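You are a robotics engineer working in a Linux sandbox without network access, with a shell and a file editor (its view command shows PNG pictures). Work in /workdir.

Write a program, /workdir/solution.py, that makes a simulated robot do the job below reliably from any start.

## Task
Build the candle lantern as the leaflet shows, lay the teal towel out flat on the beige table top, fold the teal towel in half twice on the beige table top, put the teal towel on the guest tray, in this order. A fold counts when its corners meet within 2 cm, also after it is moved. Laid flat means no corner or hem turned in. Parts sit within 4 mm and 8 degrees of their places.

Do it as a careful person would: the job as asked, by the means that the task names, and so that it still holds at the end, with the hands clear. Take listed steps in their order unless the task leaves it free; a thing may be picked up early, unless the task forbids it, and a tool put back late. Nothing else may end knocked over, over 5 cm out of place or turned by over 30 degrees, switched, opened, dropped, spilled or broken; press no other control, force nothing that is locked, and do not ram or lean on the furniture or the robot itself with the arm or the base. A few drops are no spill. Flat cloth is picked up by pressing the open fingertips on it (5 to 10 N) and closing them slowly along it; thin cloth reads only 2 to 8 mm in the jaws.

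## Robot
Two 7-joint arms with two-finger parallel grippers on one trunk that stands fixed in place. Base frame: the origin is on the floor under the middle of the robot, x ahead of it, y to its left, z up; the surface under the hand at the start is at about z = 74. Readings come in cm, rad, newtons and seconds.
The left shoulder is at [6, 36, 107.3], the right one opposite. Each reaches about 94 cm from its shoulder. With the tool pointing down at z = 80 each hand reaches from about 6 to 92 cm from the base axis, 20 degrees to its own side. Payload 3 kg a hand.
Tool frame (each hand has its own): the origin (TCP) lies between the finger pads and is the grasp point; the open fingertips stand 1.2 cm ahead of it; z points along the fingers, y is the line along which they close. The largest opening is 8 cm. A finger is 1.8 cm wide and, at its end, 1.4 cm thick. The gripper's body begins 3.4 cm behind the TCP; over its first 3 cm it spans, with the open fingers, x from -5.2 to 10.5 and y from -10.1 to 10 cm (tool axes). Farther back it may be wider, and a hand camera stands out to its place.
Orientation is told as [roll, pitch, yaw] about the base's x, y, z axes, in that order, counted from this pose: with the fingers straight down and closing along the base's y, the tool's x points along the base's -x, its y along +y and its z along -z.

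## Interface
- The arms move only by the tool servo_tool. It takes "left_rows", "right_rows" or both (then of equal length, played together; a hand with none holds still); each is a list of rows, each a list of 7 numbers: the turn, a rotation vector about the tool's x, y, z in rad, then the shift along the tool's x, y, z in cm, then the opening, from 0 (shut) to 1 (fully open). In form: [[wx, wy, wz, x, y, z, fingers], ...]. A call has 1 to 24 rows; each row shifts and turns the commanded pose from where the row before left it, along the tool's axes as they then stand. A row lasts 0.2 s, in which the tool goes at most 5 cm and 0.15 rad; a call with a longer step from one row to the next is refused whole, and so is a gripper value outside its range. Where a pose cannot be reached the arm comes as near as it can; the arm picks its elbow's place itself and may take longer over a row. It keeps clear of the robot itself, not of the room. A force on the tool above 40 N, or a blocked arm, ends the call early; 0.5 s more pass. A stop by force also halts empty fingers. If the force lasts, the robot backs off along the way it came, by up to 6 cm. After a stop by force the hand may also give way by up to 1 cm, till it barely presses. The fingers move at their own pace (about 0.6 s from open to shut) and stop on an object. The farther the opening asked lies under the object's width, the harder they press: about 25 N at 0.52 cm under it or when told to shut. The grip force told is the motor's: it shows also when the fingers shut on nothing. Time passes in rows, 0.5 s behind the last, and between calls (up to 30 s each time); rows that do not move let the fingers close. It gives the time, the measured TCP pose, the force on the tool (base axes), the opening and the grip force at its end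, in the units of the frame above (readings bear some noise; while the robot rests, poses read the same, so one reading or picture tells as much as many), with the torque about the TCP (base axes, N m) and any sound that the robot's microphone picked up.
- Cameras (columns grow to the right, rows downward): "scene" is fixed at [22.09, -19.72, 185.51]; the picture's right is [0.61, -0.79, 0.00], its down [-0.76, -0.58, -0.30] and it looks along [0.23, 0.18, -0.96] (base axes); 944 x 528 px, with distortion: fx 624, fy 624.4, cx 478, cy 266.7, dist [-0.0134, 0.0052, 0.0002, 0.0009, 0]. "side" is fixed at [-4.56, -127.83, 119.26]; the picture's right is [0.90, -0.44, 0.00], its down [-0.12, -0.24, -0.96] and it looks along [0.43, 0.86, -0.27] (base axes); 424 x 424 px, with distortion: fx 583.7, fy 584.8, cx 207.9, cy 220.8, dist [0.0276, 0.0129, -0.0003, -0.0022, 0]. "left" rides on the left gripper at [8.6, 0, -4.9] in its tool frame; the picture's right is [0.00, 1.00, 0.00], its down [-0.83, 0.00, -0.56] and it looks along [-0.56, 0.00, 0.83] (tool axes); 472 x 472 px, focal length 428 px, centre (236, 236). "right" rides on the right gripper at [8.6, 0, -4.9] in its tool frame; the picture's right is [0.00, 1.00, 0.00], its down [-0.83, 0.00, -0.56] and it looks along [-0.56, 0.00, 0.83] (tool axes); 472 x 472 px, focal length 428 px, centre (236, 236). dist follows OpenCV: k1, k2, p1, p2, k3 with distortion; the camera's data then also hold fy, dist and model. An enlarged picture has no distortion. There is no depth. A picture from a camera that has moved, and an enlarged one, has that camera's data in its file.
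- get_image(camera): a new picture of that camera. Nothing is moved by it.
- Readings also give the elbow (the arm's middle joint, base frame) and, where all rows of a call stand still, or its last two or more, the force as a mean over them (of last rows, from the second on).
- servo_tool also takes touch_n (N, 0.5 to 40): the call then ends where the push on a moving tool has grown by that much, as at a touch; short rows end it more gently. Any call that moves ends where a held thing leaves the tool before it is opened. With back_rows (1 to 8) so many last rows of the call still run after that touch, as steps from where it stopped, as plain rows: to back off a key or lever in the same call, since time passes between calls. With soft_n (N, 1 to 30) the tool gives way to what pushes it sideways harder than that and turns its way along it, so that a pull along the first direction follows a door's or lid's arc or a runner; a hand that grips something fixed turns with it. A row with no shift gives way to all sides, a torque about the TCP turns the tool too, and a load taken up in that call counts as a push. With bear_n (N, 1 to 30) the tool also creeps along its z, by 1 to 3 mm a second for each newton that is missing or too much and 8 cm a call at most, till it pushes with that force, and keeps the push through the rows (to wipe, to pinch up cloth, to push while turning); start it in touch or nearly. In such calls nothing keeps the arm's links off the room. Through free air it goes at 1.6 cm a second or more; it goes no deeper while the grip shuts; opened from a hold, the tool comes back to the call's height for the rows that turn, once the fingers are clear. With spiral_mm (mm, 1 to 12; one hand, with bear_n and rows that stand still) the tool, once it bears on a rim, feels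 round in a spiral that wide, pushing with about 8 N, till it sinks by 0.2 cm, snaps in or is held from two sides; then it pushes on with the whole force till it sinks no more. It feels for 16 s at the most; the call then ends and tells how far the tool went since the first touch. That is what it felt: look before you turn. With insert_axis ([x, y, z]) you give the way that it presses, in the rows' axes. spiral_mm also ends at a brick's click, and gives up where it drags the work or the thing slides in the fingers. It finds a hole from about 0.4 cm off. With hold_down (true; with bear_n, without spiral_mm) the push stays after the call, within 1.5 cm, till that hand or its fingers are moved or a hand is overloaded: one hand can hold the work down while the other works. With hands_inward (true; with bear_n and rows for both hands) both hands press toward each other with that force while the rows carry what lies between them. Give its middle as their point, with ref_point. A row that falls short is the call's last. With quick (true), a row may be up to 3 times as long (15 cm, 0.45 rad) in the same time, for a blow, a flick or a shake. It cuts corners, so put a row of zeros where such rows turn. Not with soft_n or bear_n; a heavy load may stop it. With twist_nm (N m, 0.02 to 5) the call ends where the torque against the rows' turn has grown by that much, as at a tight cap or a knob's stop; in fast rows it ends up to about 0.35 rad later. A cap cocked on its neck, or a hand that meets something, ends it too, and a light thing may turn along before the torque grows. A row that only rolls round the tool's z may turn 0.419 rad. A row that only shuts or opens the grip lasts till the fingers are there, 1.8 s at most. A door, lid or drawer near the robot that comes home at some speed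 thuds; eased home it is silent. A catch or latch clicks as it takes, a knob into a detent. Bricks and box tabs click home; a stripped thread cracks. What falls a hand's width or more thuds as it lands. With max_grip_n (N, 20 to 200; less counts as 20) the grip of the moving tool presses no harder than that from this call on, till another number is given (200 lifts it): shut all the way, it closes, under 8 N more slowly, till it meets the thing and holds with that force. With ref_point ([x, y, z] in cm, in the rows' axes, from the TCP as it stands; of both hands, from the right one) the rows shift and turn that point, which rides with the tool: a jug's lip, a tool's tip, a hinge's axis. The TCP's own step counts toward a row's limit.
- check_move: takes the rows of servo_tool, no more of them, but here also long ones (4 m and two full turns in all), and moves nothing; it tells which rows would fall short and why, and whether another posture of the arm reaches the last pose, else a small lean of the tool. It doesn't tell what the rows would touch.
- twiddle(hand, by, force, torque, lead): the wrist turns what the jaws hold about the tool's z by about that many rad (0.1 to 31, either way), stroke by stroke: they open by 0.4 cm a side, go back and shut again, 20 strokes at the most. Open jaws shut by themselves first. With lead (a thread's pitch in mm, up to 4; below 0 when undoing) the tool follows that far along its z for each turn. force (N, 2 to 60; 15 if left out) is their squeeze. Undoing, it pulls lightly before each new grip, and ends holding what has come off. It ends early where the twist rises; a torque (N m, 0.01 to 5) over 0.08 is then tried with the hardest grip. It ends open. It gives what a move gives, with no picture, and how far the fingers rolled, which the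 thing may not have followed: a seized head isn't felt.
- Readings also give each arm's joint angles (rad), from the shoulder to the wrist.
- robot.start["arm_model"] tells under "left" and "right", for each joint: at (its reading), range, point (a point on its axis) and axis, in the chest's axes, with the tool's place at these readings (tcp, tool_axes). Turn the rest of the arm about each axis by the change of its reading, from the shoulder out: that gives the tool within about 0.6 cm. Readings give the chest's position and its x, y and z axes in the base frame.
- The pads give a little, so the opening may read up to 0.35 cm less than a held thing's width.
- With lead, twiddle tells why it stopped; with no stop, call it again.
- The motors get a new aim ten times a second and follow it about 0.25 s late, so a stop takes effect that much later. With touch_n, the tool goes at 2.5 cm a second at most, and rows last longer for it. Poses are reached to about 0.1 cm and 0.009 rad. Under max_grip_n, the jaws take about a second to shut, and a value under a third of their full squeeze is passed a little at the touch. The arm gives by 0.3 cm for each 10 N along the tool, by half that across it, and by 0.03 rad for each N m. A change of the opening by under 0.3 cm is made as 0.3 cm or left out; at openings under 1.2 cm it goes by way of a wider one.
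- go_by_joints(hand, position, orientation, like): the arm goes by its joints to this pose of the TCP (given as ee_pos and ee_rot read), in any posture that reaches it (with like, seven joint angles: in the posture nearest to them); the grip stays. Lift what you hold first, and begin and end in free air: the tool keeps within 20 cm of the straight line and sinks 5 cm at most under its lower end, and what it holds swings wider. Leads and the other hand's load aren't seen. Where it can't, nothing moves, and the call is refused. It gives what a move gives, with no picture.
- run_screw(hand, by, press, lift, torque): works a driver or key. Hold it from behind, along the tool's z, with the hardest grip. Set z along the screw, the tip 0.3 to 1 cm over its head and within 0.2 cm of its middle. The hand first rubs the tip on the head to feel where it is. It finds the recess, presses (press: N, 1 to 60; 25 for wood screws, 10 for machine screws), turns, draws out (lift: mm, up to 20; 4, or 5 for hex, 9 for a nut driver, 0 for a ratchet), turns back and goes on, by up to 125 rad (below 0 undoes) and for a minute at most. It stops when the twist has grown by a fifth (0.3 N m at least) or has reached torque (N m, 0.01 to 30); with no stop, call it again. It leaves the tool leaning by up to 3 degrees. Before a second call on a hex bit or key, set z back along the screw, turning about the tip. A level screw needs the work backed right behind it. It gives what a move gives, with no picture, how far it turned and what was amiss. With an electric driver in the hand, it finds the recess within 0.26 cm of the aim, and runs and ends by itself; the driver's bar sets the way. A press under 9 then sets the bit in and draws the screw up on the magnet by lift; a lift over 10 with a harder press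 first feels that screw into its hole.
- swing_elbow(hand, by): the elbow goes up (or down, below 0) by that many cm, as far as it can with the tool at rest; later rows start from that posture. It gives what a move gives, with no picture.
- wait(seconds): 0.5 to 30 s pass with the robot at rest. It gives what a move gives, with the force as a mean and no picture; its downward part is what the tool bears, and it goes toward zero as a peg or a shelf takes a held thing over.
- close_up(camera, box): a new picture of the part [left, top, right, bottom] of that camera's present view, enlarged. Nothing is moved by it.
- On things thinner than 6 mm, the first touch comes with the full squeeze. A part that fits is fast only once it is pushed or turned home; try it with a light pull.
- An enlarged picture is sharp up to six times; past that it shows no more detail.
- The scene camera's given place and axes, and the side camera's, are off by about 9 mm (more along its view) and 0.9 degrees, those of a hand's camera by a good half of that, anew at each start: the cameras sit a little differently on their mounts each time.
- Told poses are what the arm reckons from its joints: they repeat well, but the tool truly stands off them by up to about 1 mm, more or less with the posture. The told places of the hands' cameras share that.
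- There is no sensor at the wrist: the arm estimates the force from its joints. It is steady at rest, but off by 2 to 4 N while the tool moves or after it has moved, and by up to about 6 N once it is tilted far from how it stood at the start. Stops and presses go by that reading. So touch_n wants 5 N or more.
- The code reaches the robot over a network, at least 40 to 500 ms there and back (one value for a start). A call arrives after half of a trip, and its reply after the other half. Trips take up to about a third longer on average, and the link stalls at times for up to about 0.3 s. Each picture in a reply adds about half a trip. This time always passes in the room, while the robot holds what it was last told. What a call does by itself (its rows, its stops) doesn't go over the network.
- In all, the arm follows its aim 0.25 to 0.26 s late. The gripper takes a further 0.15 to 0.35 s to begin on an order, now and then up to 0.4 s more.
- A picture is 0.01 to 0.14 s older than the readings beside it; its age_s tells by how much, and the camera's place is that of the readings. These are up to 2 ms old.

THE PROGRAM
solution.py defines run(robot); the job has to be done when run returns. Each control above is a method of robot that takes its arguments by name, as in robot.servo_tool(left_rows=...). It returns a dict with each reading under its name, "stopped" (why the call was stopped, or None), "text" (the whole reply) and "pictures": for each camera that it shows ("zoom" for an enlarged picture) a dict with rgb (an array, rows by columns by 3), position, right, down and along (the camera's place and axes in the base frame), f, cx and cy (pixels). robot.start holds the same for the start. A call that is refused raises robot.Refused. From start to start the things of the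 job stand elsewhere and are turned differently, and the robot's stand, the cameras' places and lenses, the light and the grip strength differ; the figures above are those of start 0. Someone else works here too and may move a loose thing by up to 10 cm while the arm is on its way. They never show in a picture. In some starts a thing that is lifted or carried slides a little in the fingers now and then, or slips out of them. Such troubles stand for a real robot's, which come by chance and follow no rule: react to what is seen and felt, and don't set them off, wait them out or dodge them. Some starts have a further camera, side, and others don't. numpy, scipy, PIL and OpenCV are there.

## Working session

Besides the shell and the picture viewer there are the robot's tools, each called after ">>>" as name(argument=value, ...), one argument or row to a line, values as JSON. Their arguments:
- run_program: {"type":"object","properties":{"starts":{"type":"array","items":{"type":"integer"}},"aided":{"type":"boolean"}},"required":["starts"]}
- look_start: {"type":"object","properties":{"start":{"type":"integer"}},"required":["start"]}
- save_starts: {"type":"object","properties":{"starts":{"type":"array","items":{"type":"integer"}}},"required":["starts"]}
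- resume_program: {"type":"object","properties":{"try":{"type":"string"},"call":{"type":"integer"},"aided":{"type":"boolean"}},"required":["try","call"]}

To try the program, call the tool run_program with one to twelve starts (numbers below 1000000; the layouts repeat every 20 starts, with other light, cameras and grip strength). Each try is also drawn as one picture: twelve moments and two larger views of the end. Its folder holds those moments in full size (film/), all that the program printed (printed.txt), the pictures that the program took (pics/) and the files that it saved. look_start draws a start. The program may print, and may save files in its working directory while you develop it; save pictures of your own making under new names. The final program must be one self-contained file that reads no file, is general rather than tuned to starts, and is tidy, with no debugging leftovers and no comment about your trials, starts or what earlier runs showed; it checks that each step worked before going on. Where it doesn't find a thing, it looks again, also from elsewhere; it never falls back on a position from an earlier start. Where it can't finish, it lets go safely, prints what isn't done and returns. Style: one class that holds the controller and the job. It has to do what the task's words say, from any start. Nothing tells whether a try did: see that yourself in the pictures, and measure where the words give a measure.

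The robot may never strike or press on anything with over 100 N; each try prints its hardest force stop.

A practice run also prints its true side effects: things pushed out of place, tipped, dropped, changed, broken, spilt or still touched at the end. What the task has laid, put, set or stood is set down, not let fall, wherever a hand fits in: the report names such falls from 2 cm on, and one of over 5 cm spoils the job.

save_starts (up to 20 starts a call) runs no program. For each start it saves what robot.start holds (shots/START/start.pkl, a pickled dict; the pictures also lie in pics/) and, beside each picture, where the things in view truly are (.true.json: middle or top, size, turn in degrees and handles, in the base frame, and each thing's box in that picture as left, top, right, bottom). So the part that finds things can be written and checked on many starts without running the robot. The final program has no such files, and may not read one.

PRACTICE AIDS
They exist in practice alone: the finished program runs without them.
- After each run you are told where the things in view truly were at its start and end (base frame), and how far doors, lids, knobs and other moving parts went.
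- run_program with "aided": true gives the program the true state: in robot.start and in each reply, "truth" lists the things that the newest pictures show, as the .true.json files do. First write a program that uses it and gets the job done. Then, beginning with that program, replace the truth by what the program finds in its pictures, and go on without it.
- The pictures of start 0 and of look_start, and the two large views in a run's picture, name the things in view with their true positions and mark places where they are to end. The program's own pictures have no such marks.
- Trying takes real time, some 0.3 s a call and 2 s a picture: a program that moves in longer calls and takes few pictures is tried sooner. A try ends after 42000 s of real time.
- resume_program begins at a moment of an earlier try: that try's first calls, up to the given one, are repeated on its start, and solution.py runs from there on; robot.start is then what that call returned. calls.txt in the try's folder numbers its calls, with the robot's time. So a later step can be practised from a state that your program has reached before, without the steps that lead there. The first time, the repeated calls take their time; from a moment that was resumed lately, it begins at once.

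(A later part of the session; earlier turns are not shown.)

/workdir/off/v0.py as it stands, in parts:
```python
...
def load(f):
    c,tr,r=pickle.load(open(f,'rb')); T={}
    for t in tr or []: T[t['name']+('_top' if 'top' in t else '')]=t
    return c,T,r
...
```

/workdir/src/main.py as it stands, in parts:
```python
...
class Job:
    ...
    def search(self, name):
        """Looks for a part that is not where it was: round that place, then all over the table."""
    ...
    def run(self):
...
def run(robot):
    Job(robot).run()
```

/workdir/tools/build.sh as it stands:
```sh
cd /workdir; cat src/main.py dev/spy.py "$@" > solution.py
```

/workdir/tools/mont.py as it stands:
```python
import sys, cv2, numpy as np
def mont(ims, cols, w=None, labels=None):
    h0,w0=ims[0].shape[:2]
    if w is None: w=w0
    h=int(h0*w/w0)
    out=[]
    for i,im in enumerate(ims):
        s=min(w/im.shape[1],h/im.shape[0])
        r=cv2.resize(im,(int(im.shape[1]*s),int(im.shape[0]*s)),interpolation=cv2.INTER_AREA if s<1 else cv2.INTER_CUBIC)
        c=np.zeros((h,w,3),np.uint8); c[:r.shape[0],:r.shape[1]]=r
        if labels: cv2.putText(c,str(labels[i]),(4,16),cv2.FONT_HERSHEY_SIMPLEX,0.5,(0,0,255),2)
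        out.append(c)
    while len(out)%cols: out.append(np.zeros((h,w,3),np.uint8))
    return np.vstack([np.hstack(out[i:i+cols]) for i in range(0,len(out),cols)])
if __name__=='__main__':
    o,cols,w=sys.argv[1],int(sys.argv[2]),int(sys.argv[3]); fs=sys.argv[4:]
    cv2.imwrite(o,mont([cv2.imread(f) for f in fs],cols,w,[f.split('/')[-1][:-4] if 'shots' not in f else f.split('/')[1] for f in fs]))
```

```bash
cd /workdir && cat dev/spy.py dev/b1.py tools/go.sh tools/sm.py tools/pk.py; python3 tools/sm.py 040
```

```text
# ---------------- development logging ----------------
import sys as _sys, pickle as _pickle, traceback as _tb, time as _time
_CAP=620
def _f(x,n=2):
    if isinstance(x,(float,np.floating)): return f'{x:.{n}f}'
    if isinstance(x,np.ndarray): return '['+' '.join(_f(float(v),n) for v in x.ravel())+']' if x.size<=8 else '#'
    if isinstance(x,Record):
        if hasattr(x,'picture'): return f'v{x.n}'
        if hasattr(x,'area'): return f'towel(area {x.area:.0f} {x.box.length:.1f}x{x.box.width:.1f} at {_f(x.box.middle,1)} ax {_f(x.box.axis)} {"" if x.whole else "CUT "}tips '+' '.join(f'{_f(t.point,0)}{t.angle:.0f}' for t in x.tips[:7])+')'
        return '('+' '.join(f'{k}={_f(v,n)}' for k,v in vars(x).items() if k not in('axes','grips'))+')'
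    if isinstance(x,dict): return '{'+' '.join(f'{str(k)[:3]}:{_f(v,n)}' for k,v in x.items())+'}'
    if isinstance(x,(list,tuple)): return '('+' '.join(_f(v,n) for v in x[:8])+')'
    return str(x)
class _Spy:
    def __init__(s,r):
        s.r=r; s.start=r.start; s.Refused=r.Refused; s.truth={}; s.n=0; s.calls=0; s.take(r.start); s.stack=[]; s.job=None
    def take(s,x):
        for t in x.get('truth') or []: s.truth[t['name']+('_top' if 'top' in t else '')]=t
    def __getattr__(s,name):
        def call(**k):
            if s.job.state['t']>_CAP: raise TimeoutError('cap')
            s.calls+=1; x=getattr(s.r,name)(**k); s.take(x)
            if name=='get_image':
                s.n+=1; p=dict(x['pictures'][k['camera']]); tag=s.stack[-2] if len(s.stack)>1 else 'x'
                _pickle.dump((p,x.get('truth'),{**{a:b for a,b in s.job.state.items() if a not in('pictures','truth','arm_model')},'hand':k['camera'],'mount':dict(s.job.mount),'wood':dict(s.job.wood)}),open(f'p{s.n:03d}_{tag}_{k["camera"][0]}.pkl','wb'))
            elif x.get('stopped') and 'as was asked' not in x['stopped']: print(f'   !! #{s.calls} {x["stopped"][:110]}')
            return x
        return call
def _tw(spy):
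    t=spy.truth.get('teal towel',{}); K=np.array(t.get('own_corners') or [])
    if not len(K): return ''
    return ' '.join(_f(k-[0,0,74],1) for k in K)+f" open {t.get('lies_open')}"
def _wrap(name,truth=None,pose=False):
    fn=getattr(Job,name)
    def w(self,*a,**k):
        spy=self.robot; spy.stack.append(name); out='?'
        try:
            r=fn(self,*a,**k); out=_f(r); 
            if name=='look': r.n=spy.n
            return r
        except RuntimeError as e: out='RAISED '+str(e)[:60]; raise
        finally:
            spy.stack.pop()
            if name!='look':
                st=self.state; ex=truth(self,spy,*a) if truth else ''
                if pose: ex+=' | '+' '.join(f"{h[0].upper()}{_f(np.array(st[h+'_ee_pos']),1)} g{st[h+'_finger_gap']} f{_f(np.array(st[h+'_wrist_force']),0)}" for h in HANDS if self.at(h)[2]<110 or self.held[h])
                print(f"{st['t']:.0f}s #{spy.calls} {' '*len(spy.stack)}{name} {' '.join(_f(x,1) for x in a if isinstance(x,(str,float)) or hasattr(x,'picture'))} -> {out} {ex}",flush=True)
    setattr(Job,name,w)
_N={'cup':'brass candle cup','candle':'votive candle','chimney':'amber glass chimney'}
def _tp(spy,n):
    t=spy.truth.get(_N.get(n,n)); return f"T{t['centre']} tilt {t.get('tilt')} yaw {t.get('yaw')}" if t else ''
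_fl=Job.look
def _look(self,hand):
    spy=self.robot; spy.stack.append('look'); v=_fl(self,hand); spy.stack.pop(); v.n=spy.n; return v
Job.look=_look
_wrap('find_tray',lambda j,s:_f(j.tray)+_tp(s,'guest tray'))
_wrap('find_edges',lambda j,s,v:f"near {j.near:.1f} wall {j.wall:.1f} T{s.truth.get('beige table top_top',{}).get('top')}")
_wrap('find_leaflet',lambda j,s,*v:_f(j.leaflet)+_tp(s,'leaflet'))
_wrap('find_parts',lambda j,s,n,v:' '.join(_tp(s,k).split(' tilt')[0] for k in n))
_wrap('calibrate',lambda j,s,h,*a:_f(j.mount[h],3))
_wrap('foot_offset'); _wrap('sight_ring'); _wrap('search'); _wrap('free_spot'); _wrap('part_views'); _wrap('survey')
_wrap('pick',lambda j,s,h,n:_tp(s,n),True); _wrap('set_down',None,True); _wrap('insert',lambda j,s,n,b:_tp(s,n)+_tp(s,'guest tray'),True)
_wrap('look_at_towel',lambda j,s,*a:f'v{s.n} T '+_tw(s)); _wrap('pinch',lambda j,s,*a:_tw(s),True); _wrap('take_tip'); _wrap('stretch',None,True); _wrap('spread',lambda j,s,*a:_tw(s),True); _wrap('turn_out',lambda j,s,*a:_tw(s),True); _wrap('release',lambda j,s,*a:_tw(s),True); _wrap('raise_elbow',lambda j,s:str(j.state['left_elbow']))
for _n in('long_edge','lies_flat','spread_by_diagonal','spread_by_edge','first_fold','second_fold','put_on_tray','let_go','seated'): _wrap(_n)
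_fg=Job.fingers
def _fingers(self,hands,op,**o):
    p=self.at('right').copy(); r=_fg(self,hands,op,**o)
    if 'spiral_mm' in o: print('   SPIRAL from',_f(p),'by',_f(self.at('right')-p))
    return r
Job.fingers=_fingers
_mv=Job.move
def _move(self,paths,*a,**o):
    r=_mv(self,paths,*a,**o)
    for h,p in paths.items():
        g=[w[0] for w in p if len(w) and w[0] is not None]
        if g and 'touch_n' not in o and np.linalg.norm(g[-1]-self.at(h))>1: print('   SHORT',h,self.robot.stack[-1:],_f(g[-1],1),_f(self.at(h),1),self.state[h+'_joint angles'])
    if self.state['left_elbow'][1]>(self.wall or 60)-9: print('   ELBOW',self.state['left_elbow'])
    return r
Job.move=_move
_LAY={61.33:0,64.05:1,62.8:2,56.39:3,51.23:4,55.45:5,56.58:6,61.77:7,47.97:8,50.57:9,60.44:10,56.5:11,63.5:12,52.71:13,64.25:14,55.01:15,53.52:16,52.31:17,56.28:18,60.8:19}
def _layout(j): return _LAY.get(j.robot.start['left_ee_pos'][0],-1)
def _job(j): j.run()
def run(robot):
    out=_sys.stdout; _sys.stdout=open('log.txt','w'); spy=_Spy(robot); j=spy.job=Job(spy); t0=_time.time()
    try: _job(j)
    except Exception: _tb.print_exc(file=_sys.stdout)
    print('END',j.state['t'],'real',int(_time.time()-t0)); _sys.stdout.close(); _sys.stdout=out
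import os, random, json
_CAP=1000
def _K(j): return np.array(j.robot.truth.get('teal towel',{}).get('own_corners',np.zeros((4,3))))-[0,0,74]
def _rec(j,tag,**k): print('DATA',json.dumps(dict(tag=tag,t=j.state['t'],K=_K(j).round(2).tolist(),**k)),flush=True)
def _draw(R): TUNE.__dict__.update(psi=R.uniform(-.55,-.05),near=R.uniform(.5,1.05),far=R.uniform(-.25,.7),margin=R.choice([4.2,4.6,4.6]),end=R.uniform(2.0,3.6),apex=R.uniform(10.8,12.6),roll=R.choice([0,0,.3,.55]))
def _job(j):
    R=random.Random(os.urandom(8)); j.build_lantern()
    while True:
        _draw(R); towel=j.flatten(); _rec(j,'flat',**{k:round(v,2) for k,v in vars(TUNE).items()})
        try:
            half=j.first_fold(towel); _rec(j,'half')
            try: p=j.second_fold(half)
            finally: _rec(j,'packet')
            if j.state['t']>_CAP-260:
                globals()['_CAP']+=60
                try: j.put_on_tray(p)
                finally: _rec(j,'tray')
                return
        except RuntimeError as e:
            print('Setback:',e); j.let_go()
            if j.state['t']>_CAP-200: return
# go.sh "layout stage" files... : mock, then build with a fresh stamp
cd /workdir; M=$1; shift
echo "_STAMP=$(date +%s)" > dev/stamp.py; sh tools/build.sh dev/stamp.py "$@" && python3 tools/mock.py $M; grep -A12 Traceback /tmp/mock/log.txt; tail -2 /tmp/mock/log.txt | cut -c1-160
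echo "_STAMP=1$(date +%s)" > dev/stamp.py; sh tools/build.sh dev/stamp.py "$@"
import sys,re,glob
# compact towel history per start
for d in sorted(glob.glob(f'runs/{sys.argv[1]}_start*')):
    out=[]; n=0
    for l in open(d+'/log.txt'):
        t=l.split('s ')[0]
        if m:=re.search(r' look_at_towel .*area (\d+) .* v(\d+)',l): out.append(f'{m[1]}(v{m[2]})')
        elif m:=re.search(r' (spread_by_diagonal|spread_by_edge|first_fold|second_fold|put_on_tray) +-> (RAISED .{0,45})?',l): out.append({'spread_by_diagonal':'D','spread_by_edge':'E','first_fold':'F1','second_fold':'F2','put_on_tray':'TRAY'}[m[1]]+(f'!{m[2][7:].strip()}!' if m[2] else ''))
        elif 'lies_flat  -> True' in l: out.append(f'FLAT@{t}')
        elif ' insert chimney' in l and 'RAISED' not in l: out=[x for x in out if x.startswith('[')]+[f'L@{t}']
        elif l.startswith('Setback') and not any(x.startswith('L@') for x in out): out.append('['+l[9:45].strip()+']')
        elif re.match(r'\w*Error|Not done|Done|END',l): out.append(l.strip()[:90])
    print(d[-7:],' '.join(out)); print()
import sys,pickle,cv2,subprocess,os
os.makedirs('/tmp/pk',exist_ok=True); out=[]
for f in sys.argv[3:]:
    if f.endswith('.pkl'):
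        n='/tmp/pk/'+f.split('/')[-2].replace('start','')+'_'+os.path.basename(f)[:-4]+'.png'; cv2.imwrite(n,pickle.load(open(f,'rb'))[0]['rgb'][...,::-1]); out.append(n)
    else: out.append(f)
subprocess.run(['python','/workdir/tools/mont.py','/workdir/v/a.png',sys.argv[1],sys.argv[2]]+out)
start40 L@213 354(v37) D 813(v43) E 846(v44) D 598(v48) E 965(v49) E 1294(v50) FLAT@541 678(v51) F1 F2!stopped in row 1 (left hand): the arm was blo! RuntimeError: stopped in row 1 (left hand): the arm was blocked; the commanded pose is now RuntimeError: stopped in row 11 (left hand): the force on the tool passed its limit at 44  END 597.9 real 5246

start42 L@234 373(v41) D 553(v51) E 434(v52) D 699(v60) E 557(v61) D 692(v65) E 1137(v66) E 1102(v67) E 1116(v68) E 1299(v69) FLAT@977 F1 TimeoutError: cap END 1000.8 real 8352

start43 L@222 364(v40) D!a tip of the towel could not be pinched! 418(v43) D 755(v52) E 1276(v53) FLAT@446 676(v54) F1 384(v55) F2 378(v56) D 741(v60) E 1260(v61) E 1087(v62) E 1110(v63) E 1294(v64) FLAT@790 675(v65) F1 F2!stopped in row 6 (left hand): the arm was blo! END 856.0 real 6407

start44 [the cup is no longer where it was] L@234 366(v47) D 667(v57) E 567(v58) D 700(v65) E 581(v66) D 474(v71) D 493(v75) D 631(v79) D 699(v84) E TimeoutError: cap END 1005.7 real 8311

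start46 L@204 350(v41) D 416(v45) E 1292(v46) E 1300(v47) FLAT@368 663(v48) F1 F2!the towel slipped out of the fingers! 460(v49) D!the towel lies out of reach! 264(v54) D!the towel lies out of reach! 307(v59) D 779(v63) E 933(v64) E 1308(v65) FLAT@711 677(v67) F1!the folded towel measures 33.3 by 22.6 cm! 679(v68) D 738(v77) E 1020(v78) E TimeoutError: cap END 1002.3 real 7840

start48 L@206 364(v40) D 486(v44) D 609(v48) E 778(v49) E 1002(v50) E 955(v51) E 901(v52) E 1054(v53) D 666(v57) E 937(v58) E 726(v59) D!stopped in row 8 (right hand): the force on t! 726(v61) E 1217(v62) E 1116(v63) E RuntimeError: the towel could not be laid flat END 866.6 real 6474

start49 [the cup is no longer where it was] L@244 360(v45) D 745(v51) E 1292(v52) FLAT@410 674(v53) F1 377(v54) F2 370(v55) D!the towel's hanging end was not found! 282(v58) D!a tip of the towel could not be pinched! 282(v60) D!a tip of the towel could not be pinched! 282(v62) D!a tip of the towel could not be pinched! 282(v64) D 602(v74) E 486(v75) D 817(v85) E TimeoutError: cap END 1002.4 real 8481

start51 [the cup is no longer where it was] [the cup does not go into its seat] L@369 364(v53) D 680(v59) E 1300(v60) FLAT@534 674(v61) F1 373(v62) F2 367(v63) D!the towel's hanging end was not found! 278(v66) D 769(v76) E 961(v77) E 636(v78) D TimeoutError: cap END 1001.7 real 7577

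start53 L@206 420(v39) D 623(v47) E 854(v48) E 656(v49) D 858(v60) D 554(v69) D 732(v74) E 527(v75) D TimeoutError: cap END 1004.8 real 8608

start54 [stopped in row 8 (right hand): the f] [the candle is no longer where it was] L@282 387(v53) D 525(v58) D 662(v62) E 1275(v63) FLAT@473 673(v64) F1 364(v65) F2 362(v66) D!the towel's hanging end was not found! 267(v69) D!stopped in row 5 (right hand): the held thing! 360(v74) D 743(v79) E 515(v80) D 735(v84) E 1254(v85) E 1097(v86) E TimeoutError: cap END 1000.2 real 7202

start58 L@190 368(v37) D 758(v43) E 1266(v44) E!the towel slipped out of the fingers! 383(v45) D!stopped in row 5 (right hand): the held thing! 349(v50) D!stopped in row 3 (right hand): the force on t! RuntimeError: stopped in row 3 (right hand): the force on the tool passed its limit at 40  RuntimeError: stopped in row 3 (left hand): the force on the tool passed its limit at 48 N END 571.0 real 4980

start59 [stopped in row 7 (left hand): the he] [the cup is no longer where it was] L@296 339(v49) D 599(v53) E 1017(v54) E 1296(v55) FLAT@473 694(v56) F1!the folded towel measures 33.9 by 23.1 cm! 689(v57) D 760(v67) E 1270(v68) E 986(v69) E 855(v70) D TimeoutError: cap END 1002.8 real 7446
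```

```bash
cd /workdir && sed -n 792,806p src/main.py; cat > tools/lt.py <<'E'
import sys,re,glob,subprocess
# montage of look_at_towel pictures after the lantern: lt.py run start [cols width]
d=f'runs/{sys.argv[1]}_start{sys.argv[2]}'; vs=[]; on=False
for l in open(d+'/log.txt'):
    if ' insert chimney' in l and 'RAISED' not in l: on=True; vs=[]
    if m:=re.search(r' look_at_towel .*area (\d+) .* v(\d+)',l): vs.append(int(m[2]))
fs=[glob.glob(f'{d}/p{v:03d}*.pkl')[0] for v in vs]
subprocess.run(['python3','tools/pk.py',*(sys.argv[3:5] or ['5','330'])]+fs)
E
python3 tools/lt.py 040 42 5 330
```

```text
            self.check_hold(HANDS)
            self.move({hand: [(above((x, bench.middle + SIDE[hand] * 27), 34),)] for hand in HANDS}, 0.5, touch_n=5)
            span = self.at("left")[1] - self.at("right")[1]
            if span > 53 or self.state["right_wrist_force"][1] - self.state["left_wrist_force"][1] > 4:
                break
        self.check_hold(HANDS)
        return span

    def spread(self, span, yaws, length):
        """Lays the towel, which hangs taut and so long from both hands, on the bench from the far side to
        the near. Its hem meets the table in motion, so that it trails out."""
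        bench = self.bench
        end = bench.near + 4
        run = min(33, bench.far - 0.5 - end)
```

View /workdir/v/a.png

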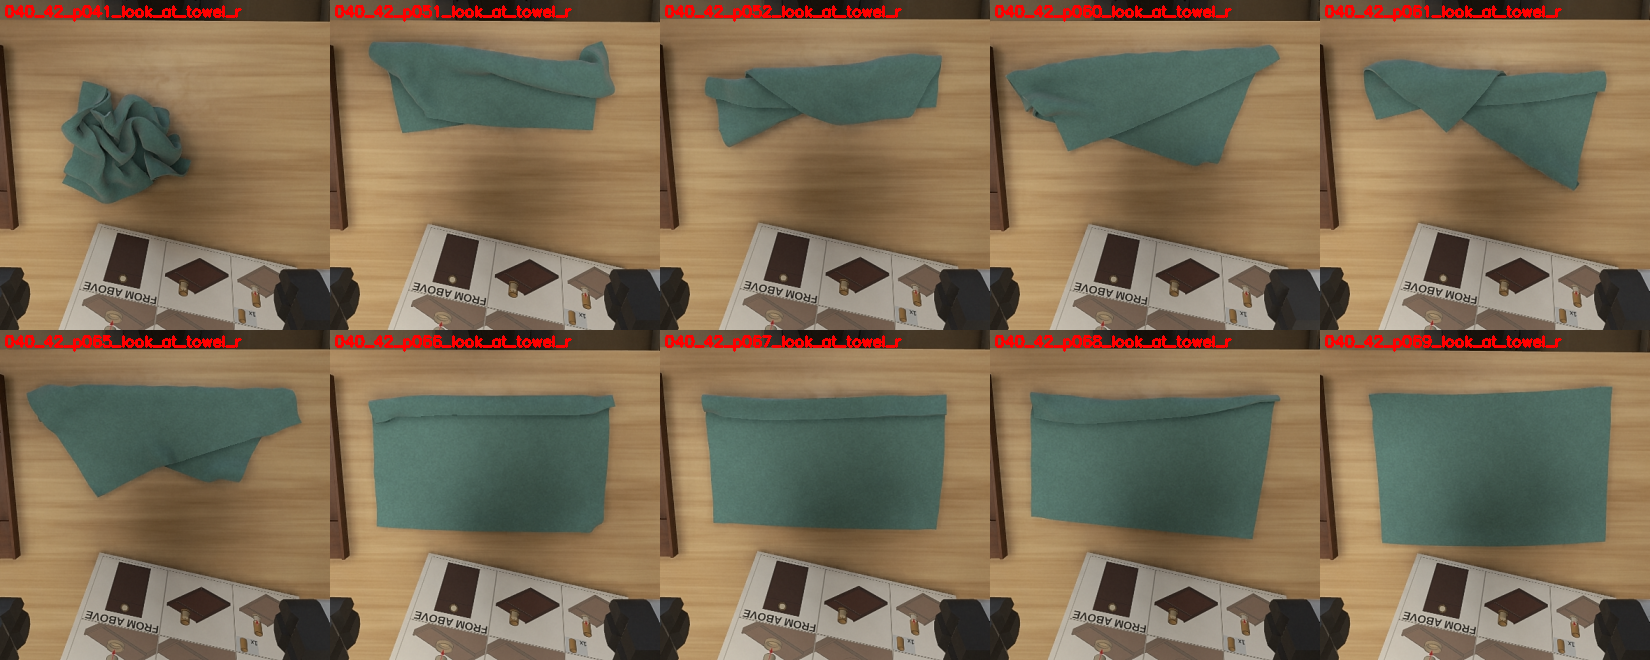

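```bash
cd /workdir && cat > tools/lt.py <<'E'
import sys,re,glob,pickle,cv2,numpy as np
# montage of look_at_towel pictures after the lantern: lt.py run start,start.. [cols width]
ims=[]; cols=int(sys.argv[3]) if len(sys.argv)>3 else 7; W=int(sys.argv[4]) if len(sys.argv)>4 else 270
for s in sys.argv[2].split(','):
    d=f'runs/{sys.argv[1]}_start{s}'; vs=[]; last='0'
    for l in open(d+'/log.txt'):
        if ' insert chimney' in l and 'RAISED' not in l: vs=[]
        if m:=re.search(r' (spread_by_\w+|\w+_fold|put_on_tray|unroll\w*|turn_\w+_hem) +-> (RAISED)?',l): last=m[1].replace('spread_by_','')[:6]+('!' if m[2] else '')
        if m:=re.search(r' look_at_towel .*area (\d+) .* v(\d+)',l): vs.append((int(m[2]),last,m[1])); last=''
    for v,t,a in vs:
        im=pickle.load(open(glob.glob(f'{d}/p{v:03d}*.pkl')[0],'rb'))[0]['rgb'][:350,:,::-1].astype(np.float32)
        im=np.clip(im*150/np.percentile(im,80),0,255).astype(np.uint8)
        im=cv2.resize(im,(W,W*350//472),interpolation=cv2.INTER_AREA); cv2.putText(im,f'{s} v{v} {t} {a}',(3,im.shape[0]-5),0,0.5,(0,0,255),2); ims.append(im)
while len(ims)%cols: ims.append(ims[0]*0)
cv2.imwrite('v/a.png',np.vstack([np.hstack(ims[i:i+cols]) for i in range(0,len(ims),cols)]))
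E
python3 tools/lt.py 040 44,48,53 7 270
```

```text
(no output)
```

View /workdir/v/a.png

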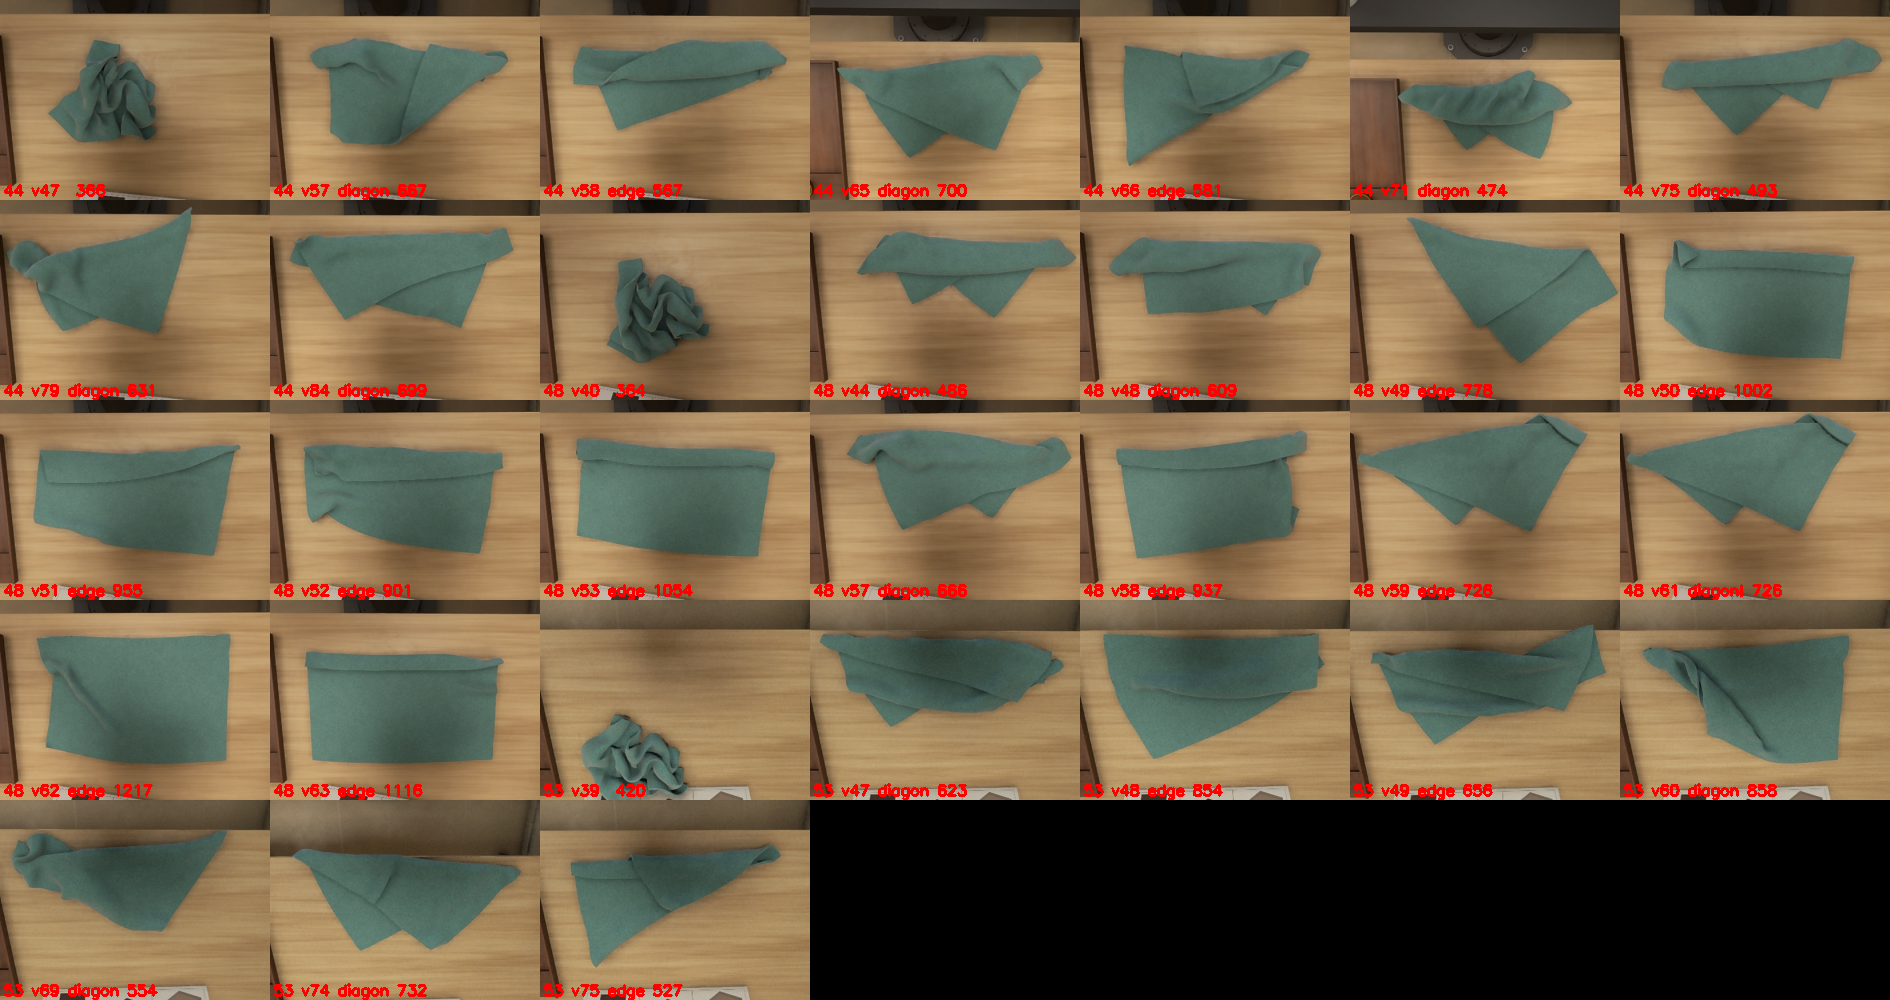

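```bash
cd /workdir && python3 tools/lt.py 040 40,43,46,49 8 236 && cp v/a.png v/b.png && python3 tools/lt.py 040 51,54,58,59 8 236
```

```text
(no output)
```

View /workdir/v/b.png

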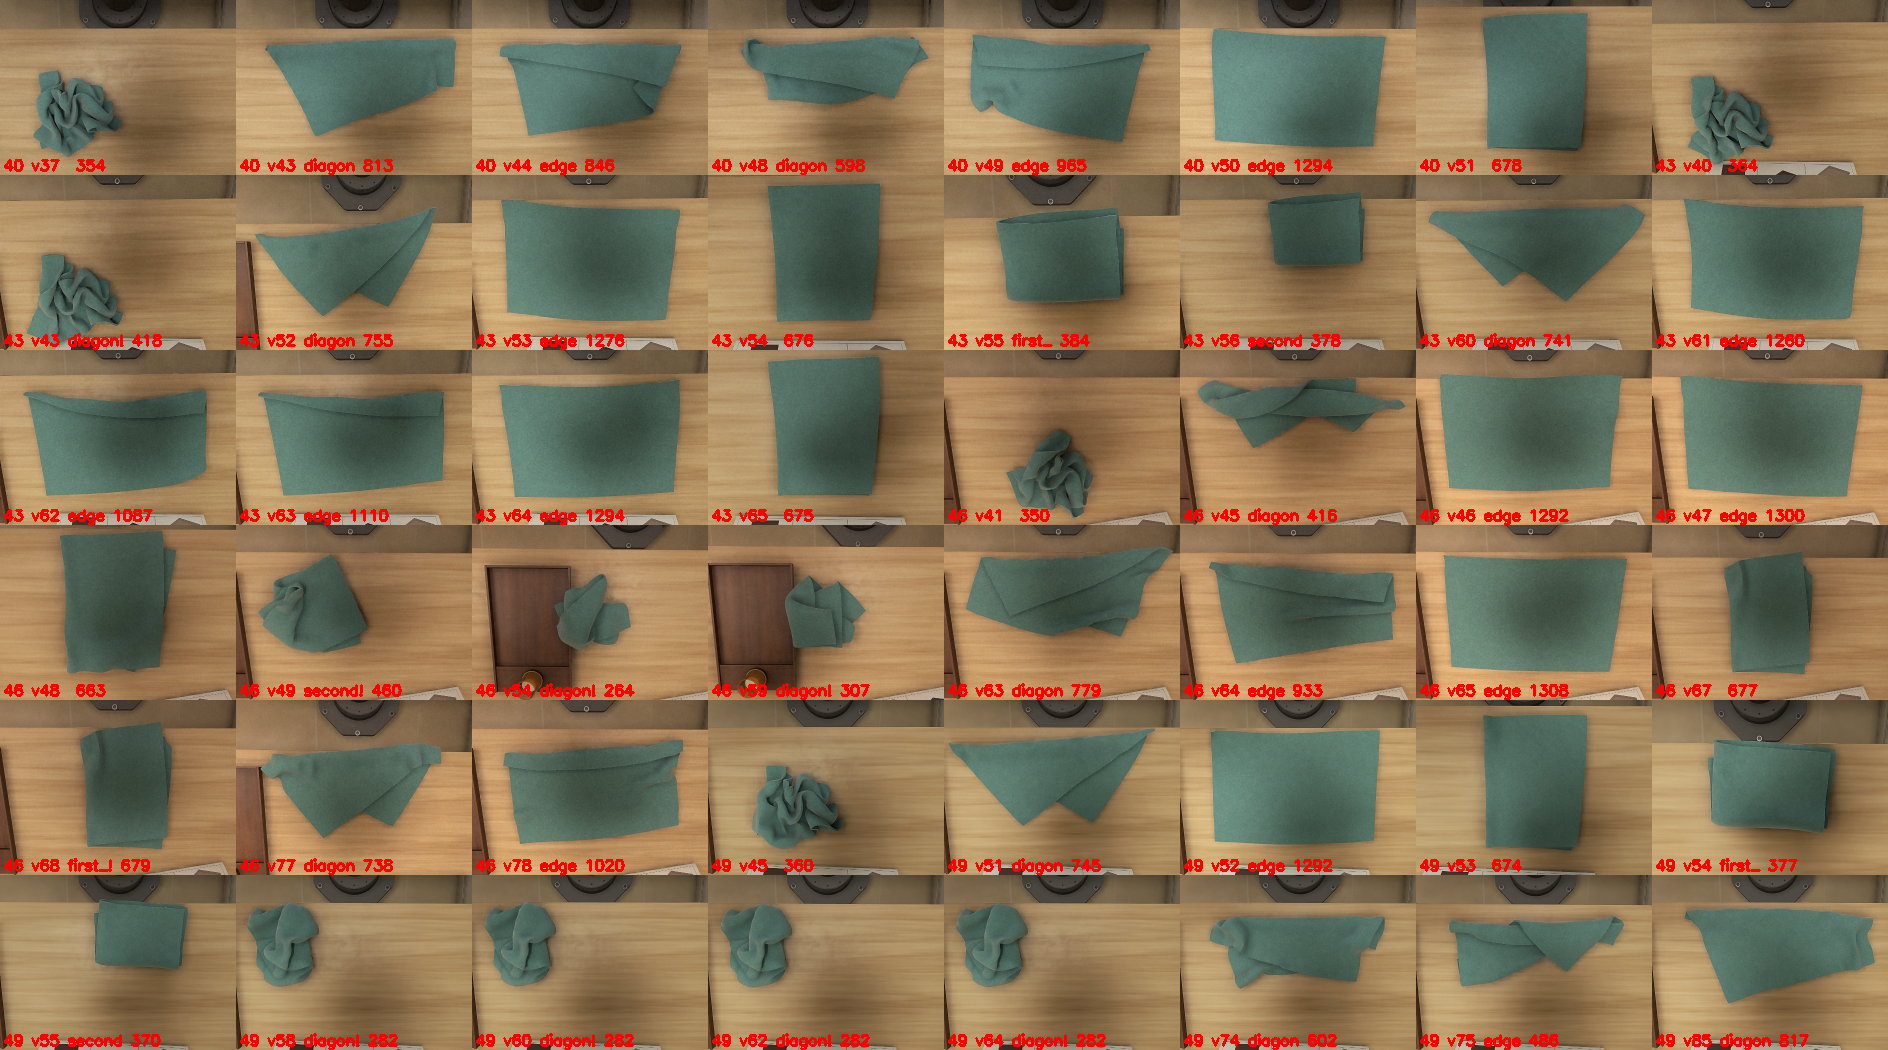

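View /workdir/v/a.png

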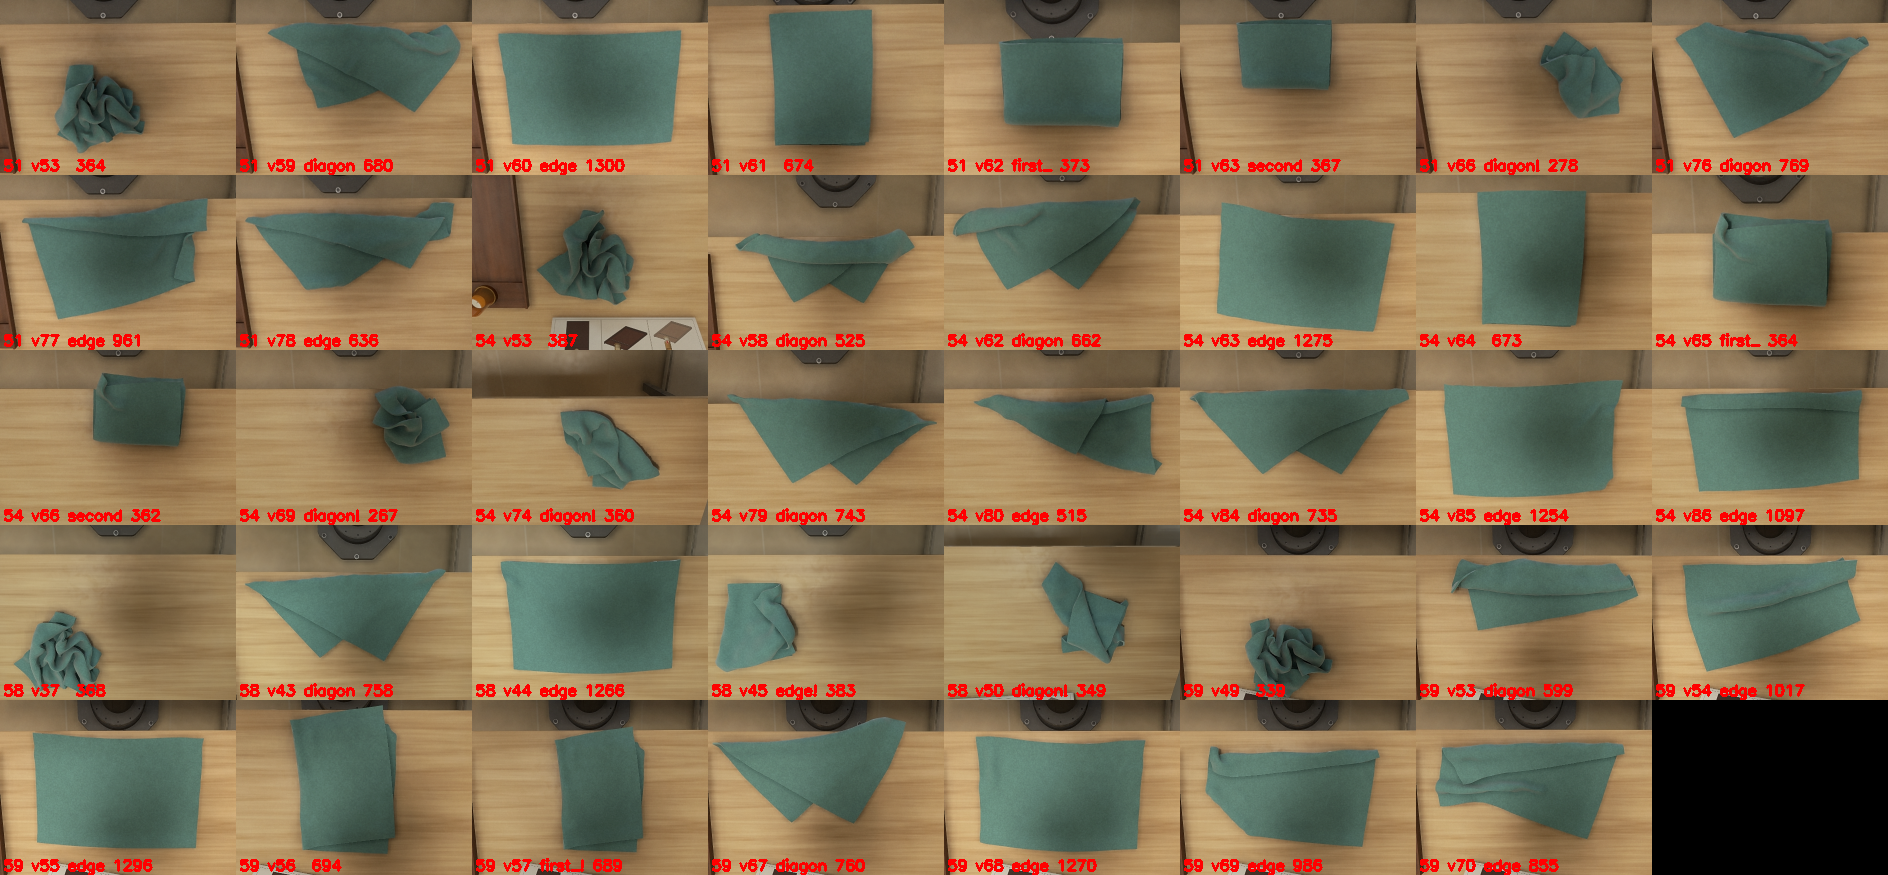

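```bash
cd /workdir && cat tools/fd.py; python3 tools/fd.py 040; cat dev/x17.py; grep -v "^ *$" runs/039_start18/log.txt | cut -c1-220 | tail -32
```

```text
import sys,glob,json,numpy as np
np.set_printoptions(precision=1,suppress=True,floatmode='fixed')
rows=[]
for run in sys.argv[1:]:
  for d in sorted(glob.glob(f'runs/{run}_start*')):
    cur=None
    for l in open(d+'/log.txt'):
        if not l.startswith('DATA'): continue
        r=json.loads(l[5:]); K=np.array(r.pop('K')); tag=r.pop('tag'); r.pop('t')
        if tag=='flat':
            o=np.argsort(K[:,1]); b=sorted(o[:2],key=lambda i:K[i,0]); t=sorted(o[2:],key=lambda i:K[i,0]); L=[b[0],t[0],t[1],b[1]]
            cur=dict(d=d[5:8]+'_'+d.split('start')[1],P=r); rows.append(cur)
        else: cur[tag]=K[L]
for c in rows:
    s=c['d']+' '+' '.join(f'{k[:2]}{v}' for k,v in c['P'].items())
    if 'half' in c:
        H=c['half']; ex=(H[3]-H[0])[:2]; ex/=np.linalg.norm(ex); B=np.c_[ex,[-ex[1],ex[0]]]
        s+=f"\n     half n{(H[1]-H[0])[:2]@B} f{(H[2]-H[3])[:2]@B} z{H[:,2]}"
        if 'packet' in c:
            P=c['packet']; q=(P[1:,:2]-P[0,:2])@B; D=max(np.linalg.norm((a-b)[:2]) for a in P for b in P)
            s+=f" | L2{q[0]} L3{q[1]} L4{q[2]} z{P[:,2]} S{-q[0,0]+q[2,0]-q[1,0]:.1f} D{D:.1f}"
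        if 'tray' in c: P=c['tray']; s+=f" tray D{max(np.linalg.norm((a-b)[:2]) for a in P for b in P):.1f}"
    print(s)
040_40 ps-0.12 ne0.6 fa-0.06 ma4.2 en2.71 ap11.74 ro0.55
     half n[-1.0  0.3] f[-1.0  0.9] z[0.7 1.5 0.8 0.3] | L2[-0.9  0.4] L3[26.0 -0.4] L4[25.2 -1.4] z[0.7 1.6 4.7 2.4] S0.1 D26.9
040_42 ps-0.5 ne0.57 fa0.1 ma4.6 en2.26 ap12.22 ro0
040_43 ps-0.06 ne0.55 fa-0.16 ma4.6 en3.54 ap11.31 ro0
     half n[-0.3  0.8] f[-0.3  0.4] z[0.3 0.8 0.8 0.3] | L2[-0.2  0.9] L3[-3.8 -0.4] L4[-2.3 -0.9] z[0.3 0.9 0.9 2.6] S1.7 D3.8
040_43 ps-0.2 ne0.7 fa-0.17 ma4.6 en2.3 ap12.3 ro0.3
     half n[-0.4  0.1] f[-0.6  0.6] z[0.3 1.5 0.9 0.3] | L2[-0.5  0.2] L3[-3.9  0.6] L4[ 0.0 -0.3] z[0.3 0.9 0.0 2.0] S4.4 D4.0
040_46 ps-0.07 ne0.61 fa0.53 ma4.6 en2.22 ap12.27 ro0
     half n[-2.5 -4.0] f[-2.9  5.2] z[0.3 0.7 0.3 0.3] | L2[-2.5 -4.0] L3[25.3  4.3] L4[29.2  0.1] z[0.3 0.7 0.3 0.3] S6.5 D32.0
040_46 ps-0.34 ne0.93 fa-0.11 ma4.6 en3.56 ap11.33 ro0.3
040_49 ps-0.05 ne0.76 fa0.41 ma4.2 en3.59 ap12.4 ro0.3
     half n[-0.9  0.6] f[-1.2  1.0] z[0.3 1.0 1.5 0.6] | L2[-0.9  0.6] L3[-2.4  1.6] L4[-1.7  0.6] z[0.3 0.7 0.5 1.9] S1.6 D2.9
040_51 ps-0.17 ne0.76 fa-0.13 ma4.6 en3.29 ap11.75 ro0
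     half n[-0.7 -0.1] f[-1.1  0.7] z[0.3 0.8 0.9 0.3] | L2[-0.8 -0.1] L3[-3.2  0.1] L4[-2.0 -0.0] z[0.3 0.8 0.8 2.7] S2.0 D3.2
040_54 ps-0.21 ne0.62 fa0.05 ma4.6 en2.26 ap11.64 ro0
     half n[-0.6  0.2] f[-0.7  1.1] z[0.3 0.9 0.7 0.4] | L2[-0.6  0.2] L3[-3.8  0.2] L4[-2.7 -1.1] z[ 0.3  0.7 -1.3  2.6] S1.8 D3.8
040_59 ps-0.41 ne0.83 fa-0.21 ma4.6 en3.22 ap11.53 ro0.3
def _one(j,V):
    K=_K(j)[:,:2]; outward=unit(K[0]+K[3]-K[1]-K[2]); grips,ends={},{}; x,reach=56,TOWEL.width/2-3.2
    for h,pitch in(('left',.25),('right',-.1)):
        grips[h]=K.mean(0)+SIDE[h]*reach*outward+.3*across(outward),attitude(heading(outward)+V.psi,pitch)
        ends[h]=vec(x+SIDE[h]*reach,-5),attitude(V.psi*V.keep,pitch)
    j.travel({h:(above(xy,18)+(0,6*SIDE[h],0),ax,6) for h,(xy,ax) in grips.items()})
    _pinch(j,grips,6,10,1,3.2)
    P=lambda pts:{h:[(above(xy+(0,b),z),_tilt(ax,vec(0,SIDE[h]),r*V.roll[h])) for b,z,r in pts] for h,(xy,ax) in ends.items()}
    j.move(P([(5,12,0),(7,25,.6),(26,24,1)]),3); j.note(j.robot.wait(seconds=1.5)); _T(j,'hang')
    print('   z',_f(j.pose['left'][1][:,2]),_f(j.pose['right'][1][:,2]),j.state['left_joint angles'],j.state['right_joint angles'],j.state['left_elbow'])
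    j.move(P([(23,22.5,1),(15,19.7,1),(10,13.3,1),(5,7.5,.9),(2,4.6,.45),(0,3,.25)]),4.8); _T(j,'laid')
    j.release(HANDS); _T(j,'half')
def _two(j,V):
    K=_K(j)[:,:2]; out=unit(K[3]-K[2]); axis=across(out); grips,hem={},{}
    for h,back in(('left',2.0),('right',18.5)):
        grips[h]=(K[3]-back*axis+(.25-V.m2)*out,attitude(heading(axis)-math.pi/2-SIDE[h]*math.pi/2,-.25)); hem[h]=K[2]-back*axis-.25*out
    j.rise(HANDS,8); j.move({h:[(above(grips[h][0]+SIDE[h]*6*axis,20),grips[h][1])] for h in HANDS})
    _over(j,grips,hem,out,30.0,V.m2,2,Record(grow=V.grow2,up=V.up2),'packet')
def _job(j):
    _setup(j); j.cams=_SIDECAM; _snap(j,'flat'); _T(j,'flat')
    V=Record(psi=-.35,keep=1,roll={'left':.85,'right':.7},m2=4.6,grow2=0,up2=-.2)
    _one(j,V); _two(j,V); _snap(j,'packet','left'); _zoom(j,(48,5))
  flat t246 [67.6 22.5 0.3] [38.3 22.3 0.3] [38.6 -22.3 0.6] [68.1 -22.0 0.5] spread 53.4 g 7.99 7.97 0.0 0.0
  closed t262 [67.7 19.6 0.3] [38.0 19.9 0.2] [39.6 -19.7 0.6] [68.8 -19.2 0.5] spread 49.8 g 0.43 0.6 25.7 6.8
  hang t270 [70.7 22.1 2.9] [41.8 24.5 3.1] [42.8 19.5 2.7] [71.5 18.0 3.6] spread 30.4 g 0.41 0.43 25.7 25.8
   z [-0.23 -0.68 -0.70] [0.09 0.61 -0.78] [0.236, 0.504, -0.243, 1.679, 0.878, 1.4, -0.805] [0.649, 0.375, 0.374, 2.023, 0.759, 0.22, 0.641] [28.09, 32.7, 131.11]
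  laid t273 [71.0 14.6 0.7] [41.4 15.0 0.5] [42.8 14.8 0.3] [72.6 12.8 0.3] spread 31.3 g 0.41 0.43 25.6 25.8
  half t282 [71.0 14.6 0.7] [41.4 15.0 0.5] [42.8 14.8 0.3] [72.6 12.8 0.3] spread 31.3 g 4.01 4.03 0.0 0.0
   inner tip z {lef:1.14 rig:1.10}
  closed t295 [69.1 14.5 2.5] [41.8 15.1 0.5] [43.3 14.9 0.3] [69.3 12.4 0.6] spread 27.6 g 0.65 0.72 18.5 22.7
   TCP ['[69.2 11.2 75.8]', '[68.0 -5.5 75.9]']
  mid t298 [55.1 15.7 12.3] [41.8 15.1 0.5] [43.3 14.9 0.3] [55.7 13.5 10.8] spread 14.0 g 0.48 0.67 25.6 21.3
   q [0.572, 0.33, -0.143, 2.26, 0.567, 0.531, -1.691] [0.757, 0.384, -0.192, 2.197, 0.606, 0.496, -1.447] [21.72, 27.28, 134.5]
  low t300 [46.8 16.2 4.4] [42.4 15.2 0.8] [43.8 14.9 0.3] [47.5 14.0 2.9] spread 5.2 g 0.48 0.67 26.3 20.7
   TCP [47.2 12.8 78.0] [46.1 -4.3 78.1]
  open t302 [47.0 15.8 5.4] [42.4 15.2 0.5] [43.8 14.9 0.3] [48.3 14.0 4.8] spread 6.0 g 5.52 5.52 0.0 0.1
  packet t304 [43.5 16.5 1.4] [42.4 15.2 0.5] [43.8 14.9 0.3] [45.7 14.8 2.7] spread 3.3 g 5.52 5.52 0.2 0.0
END 304.2 real 310
```

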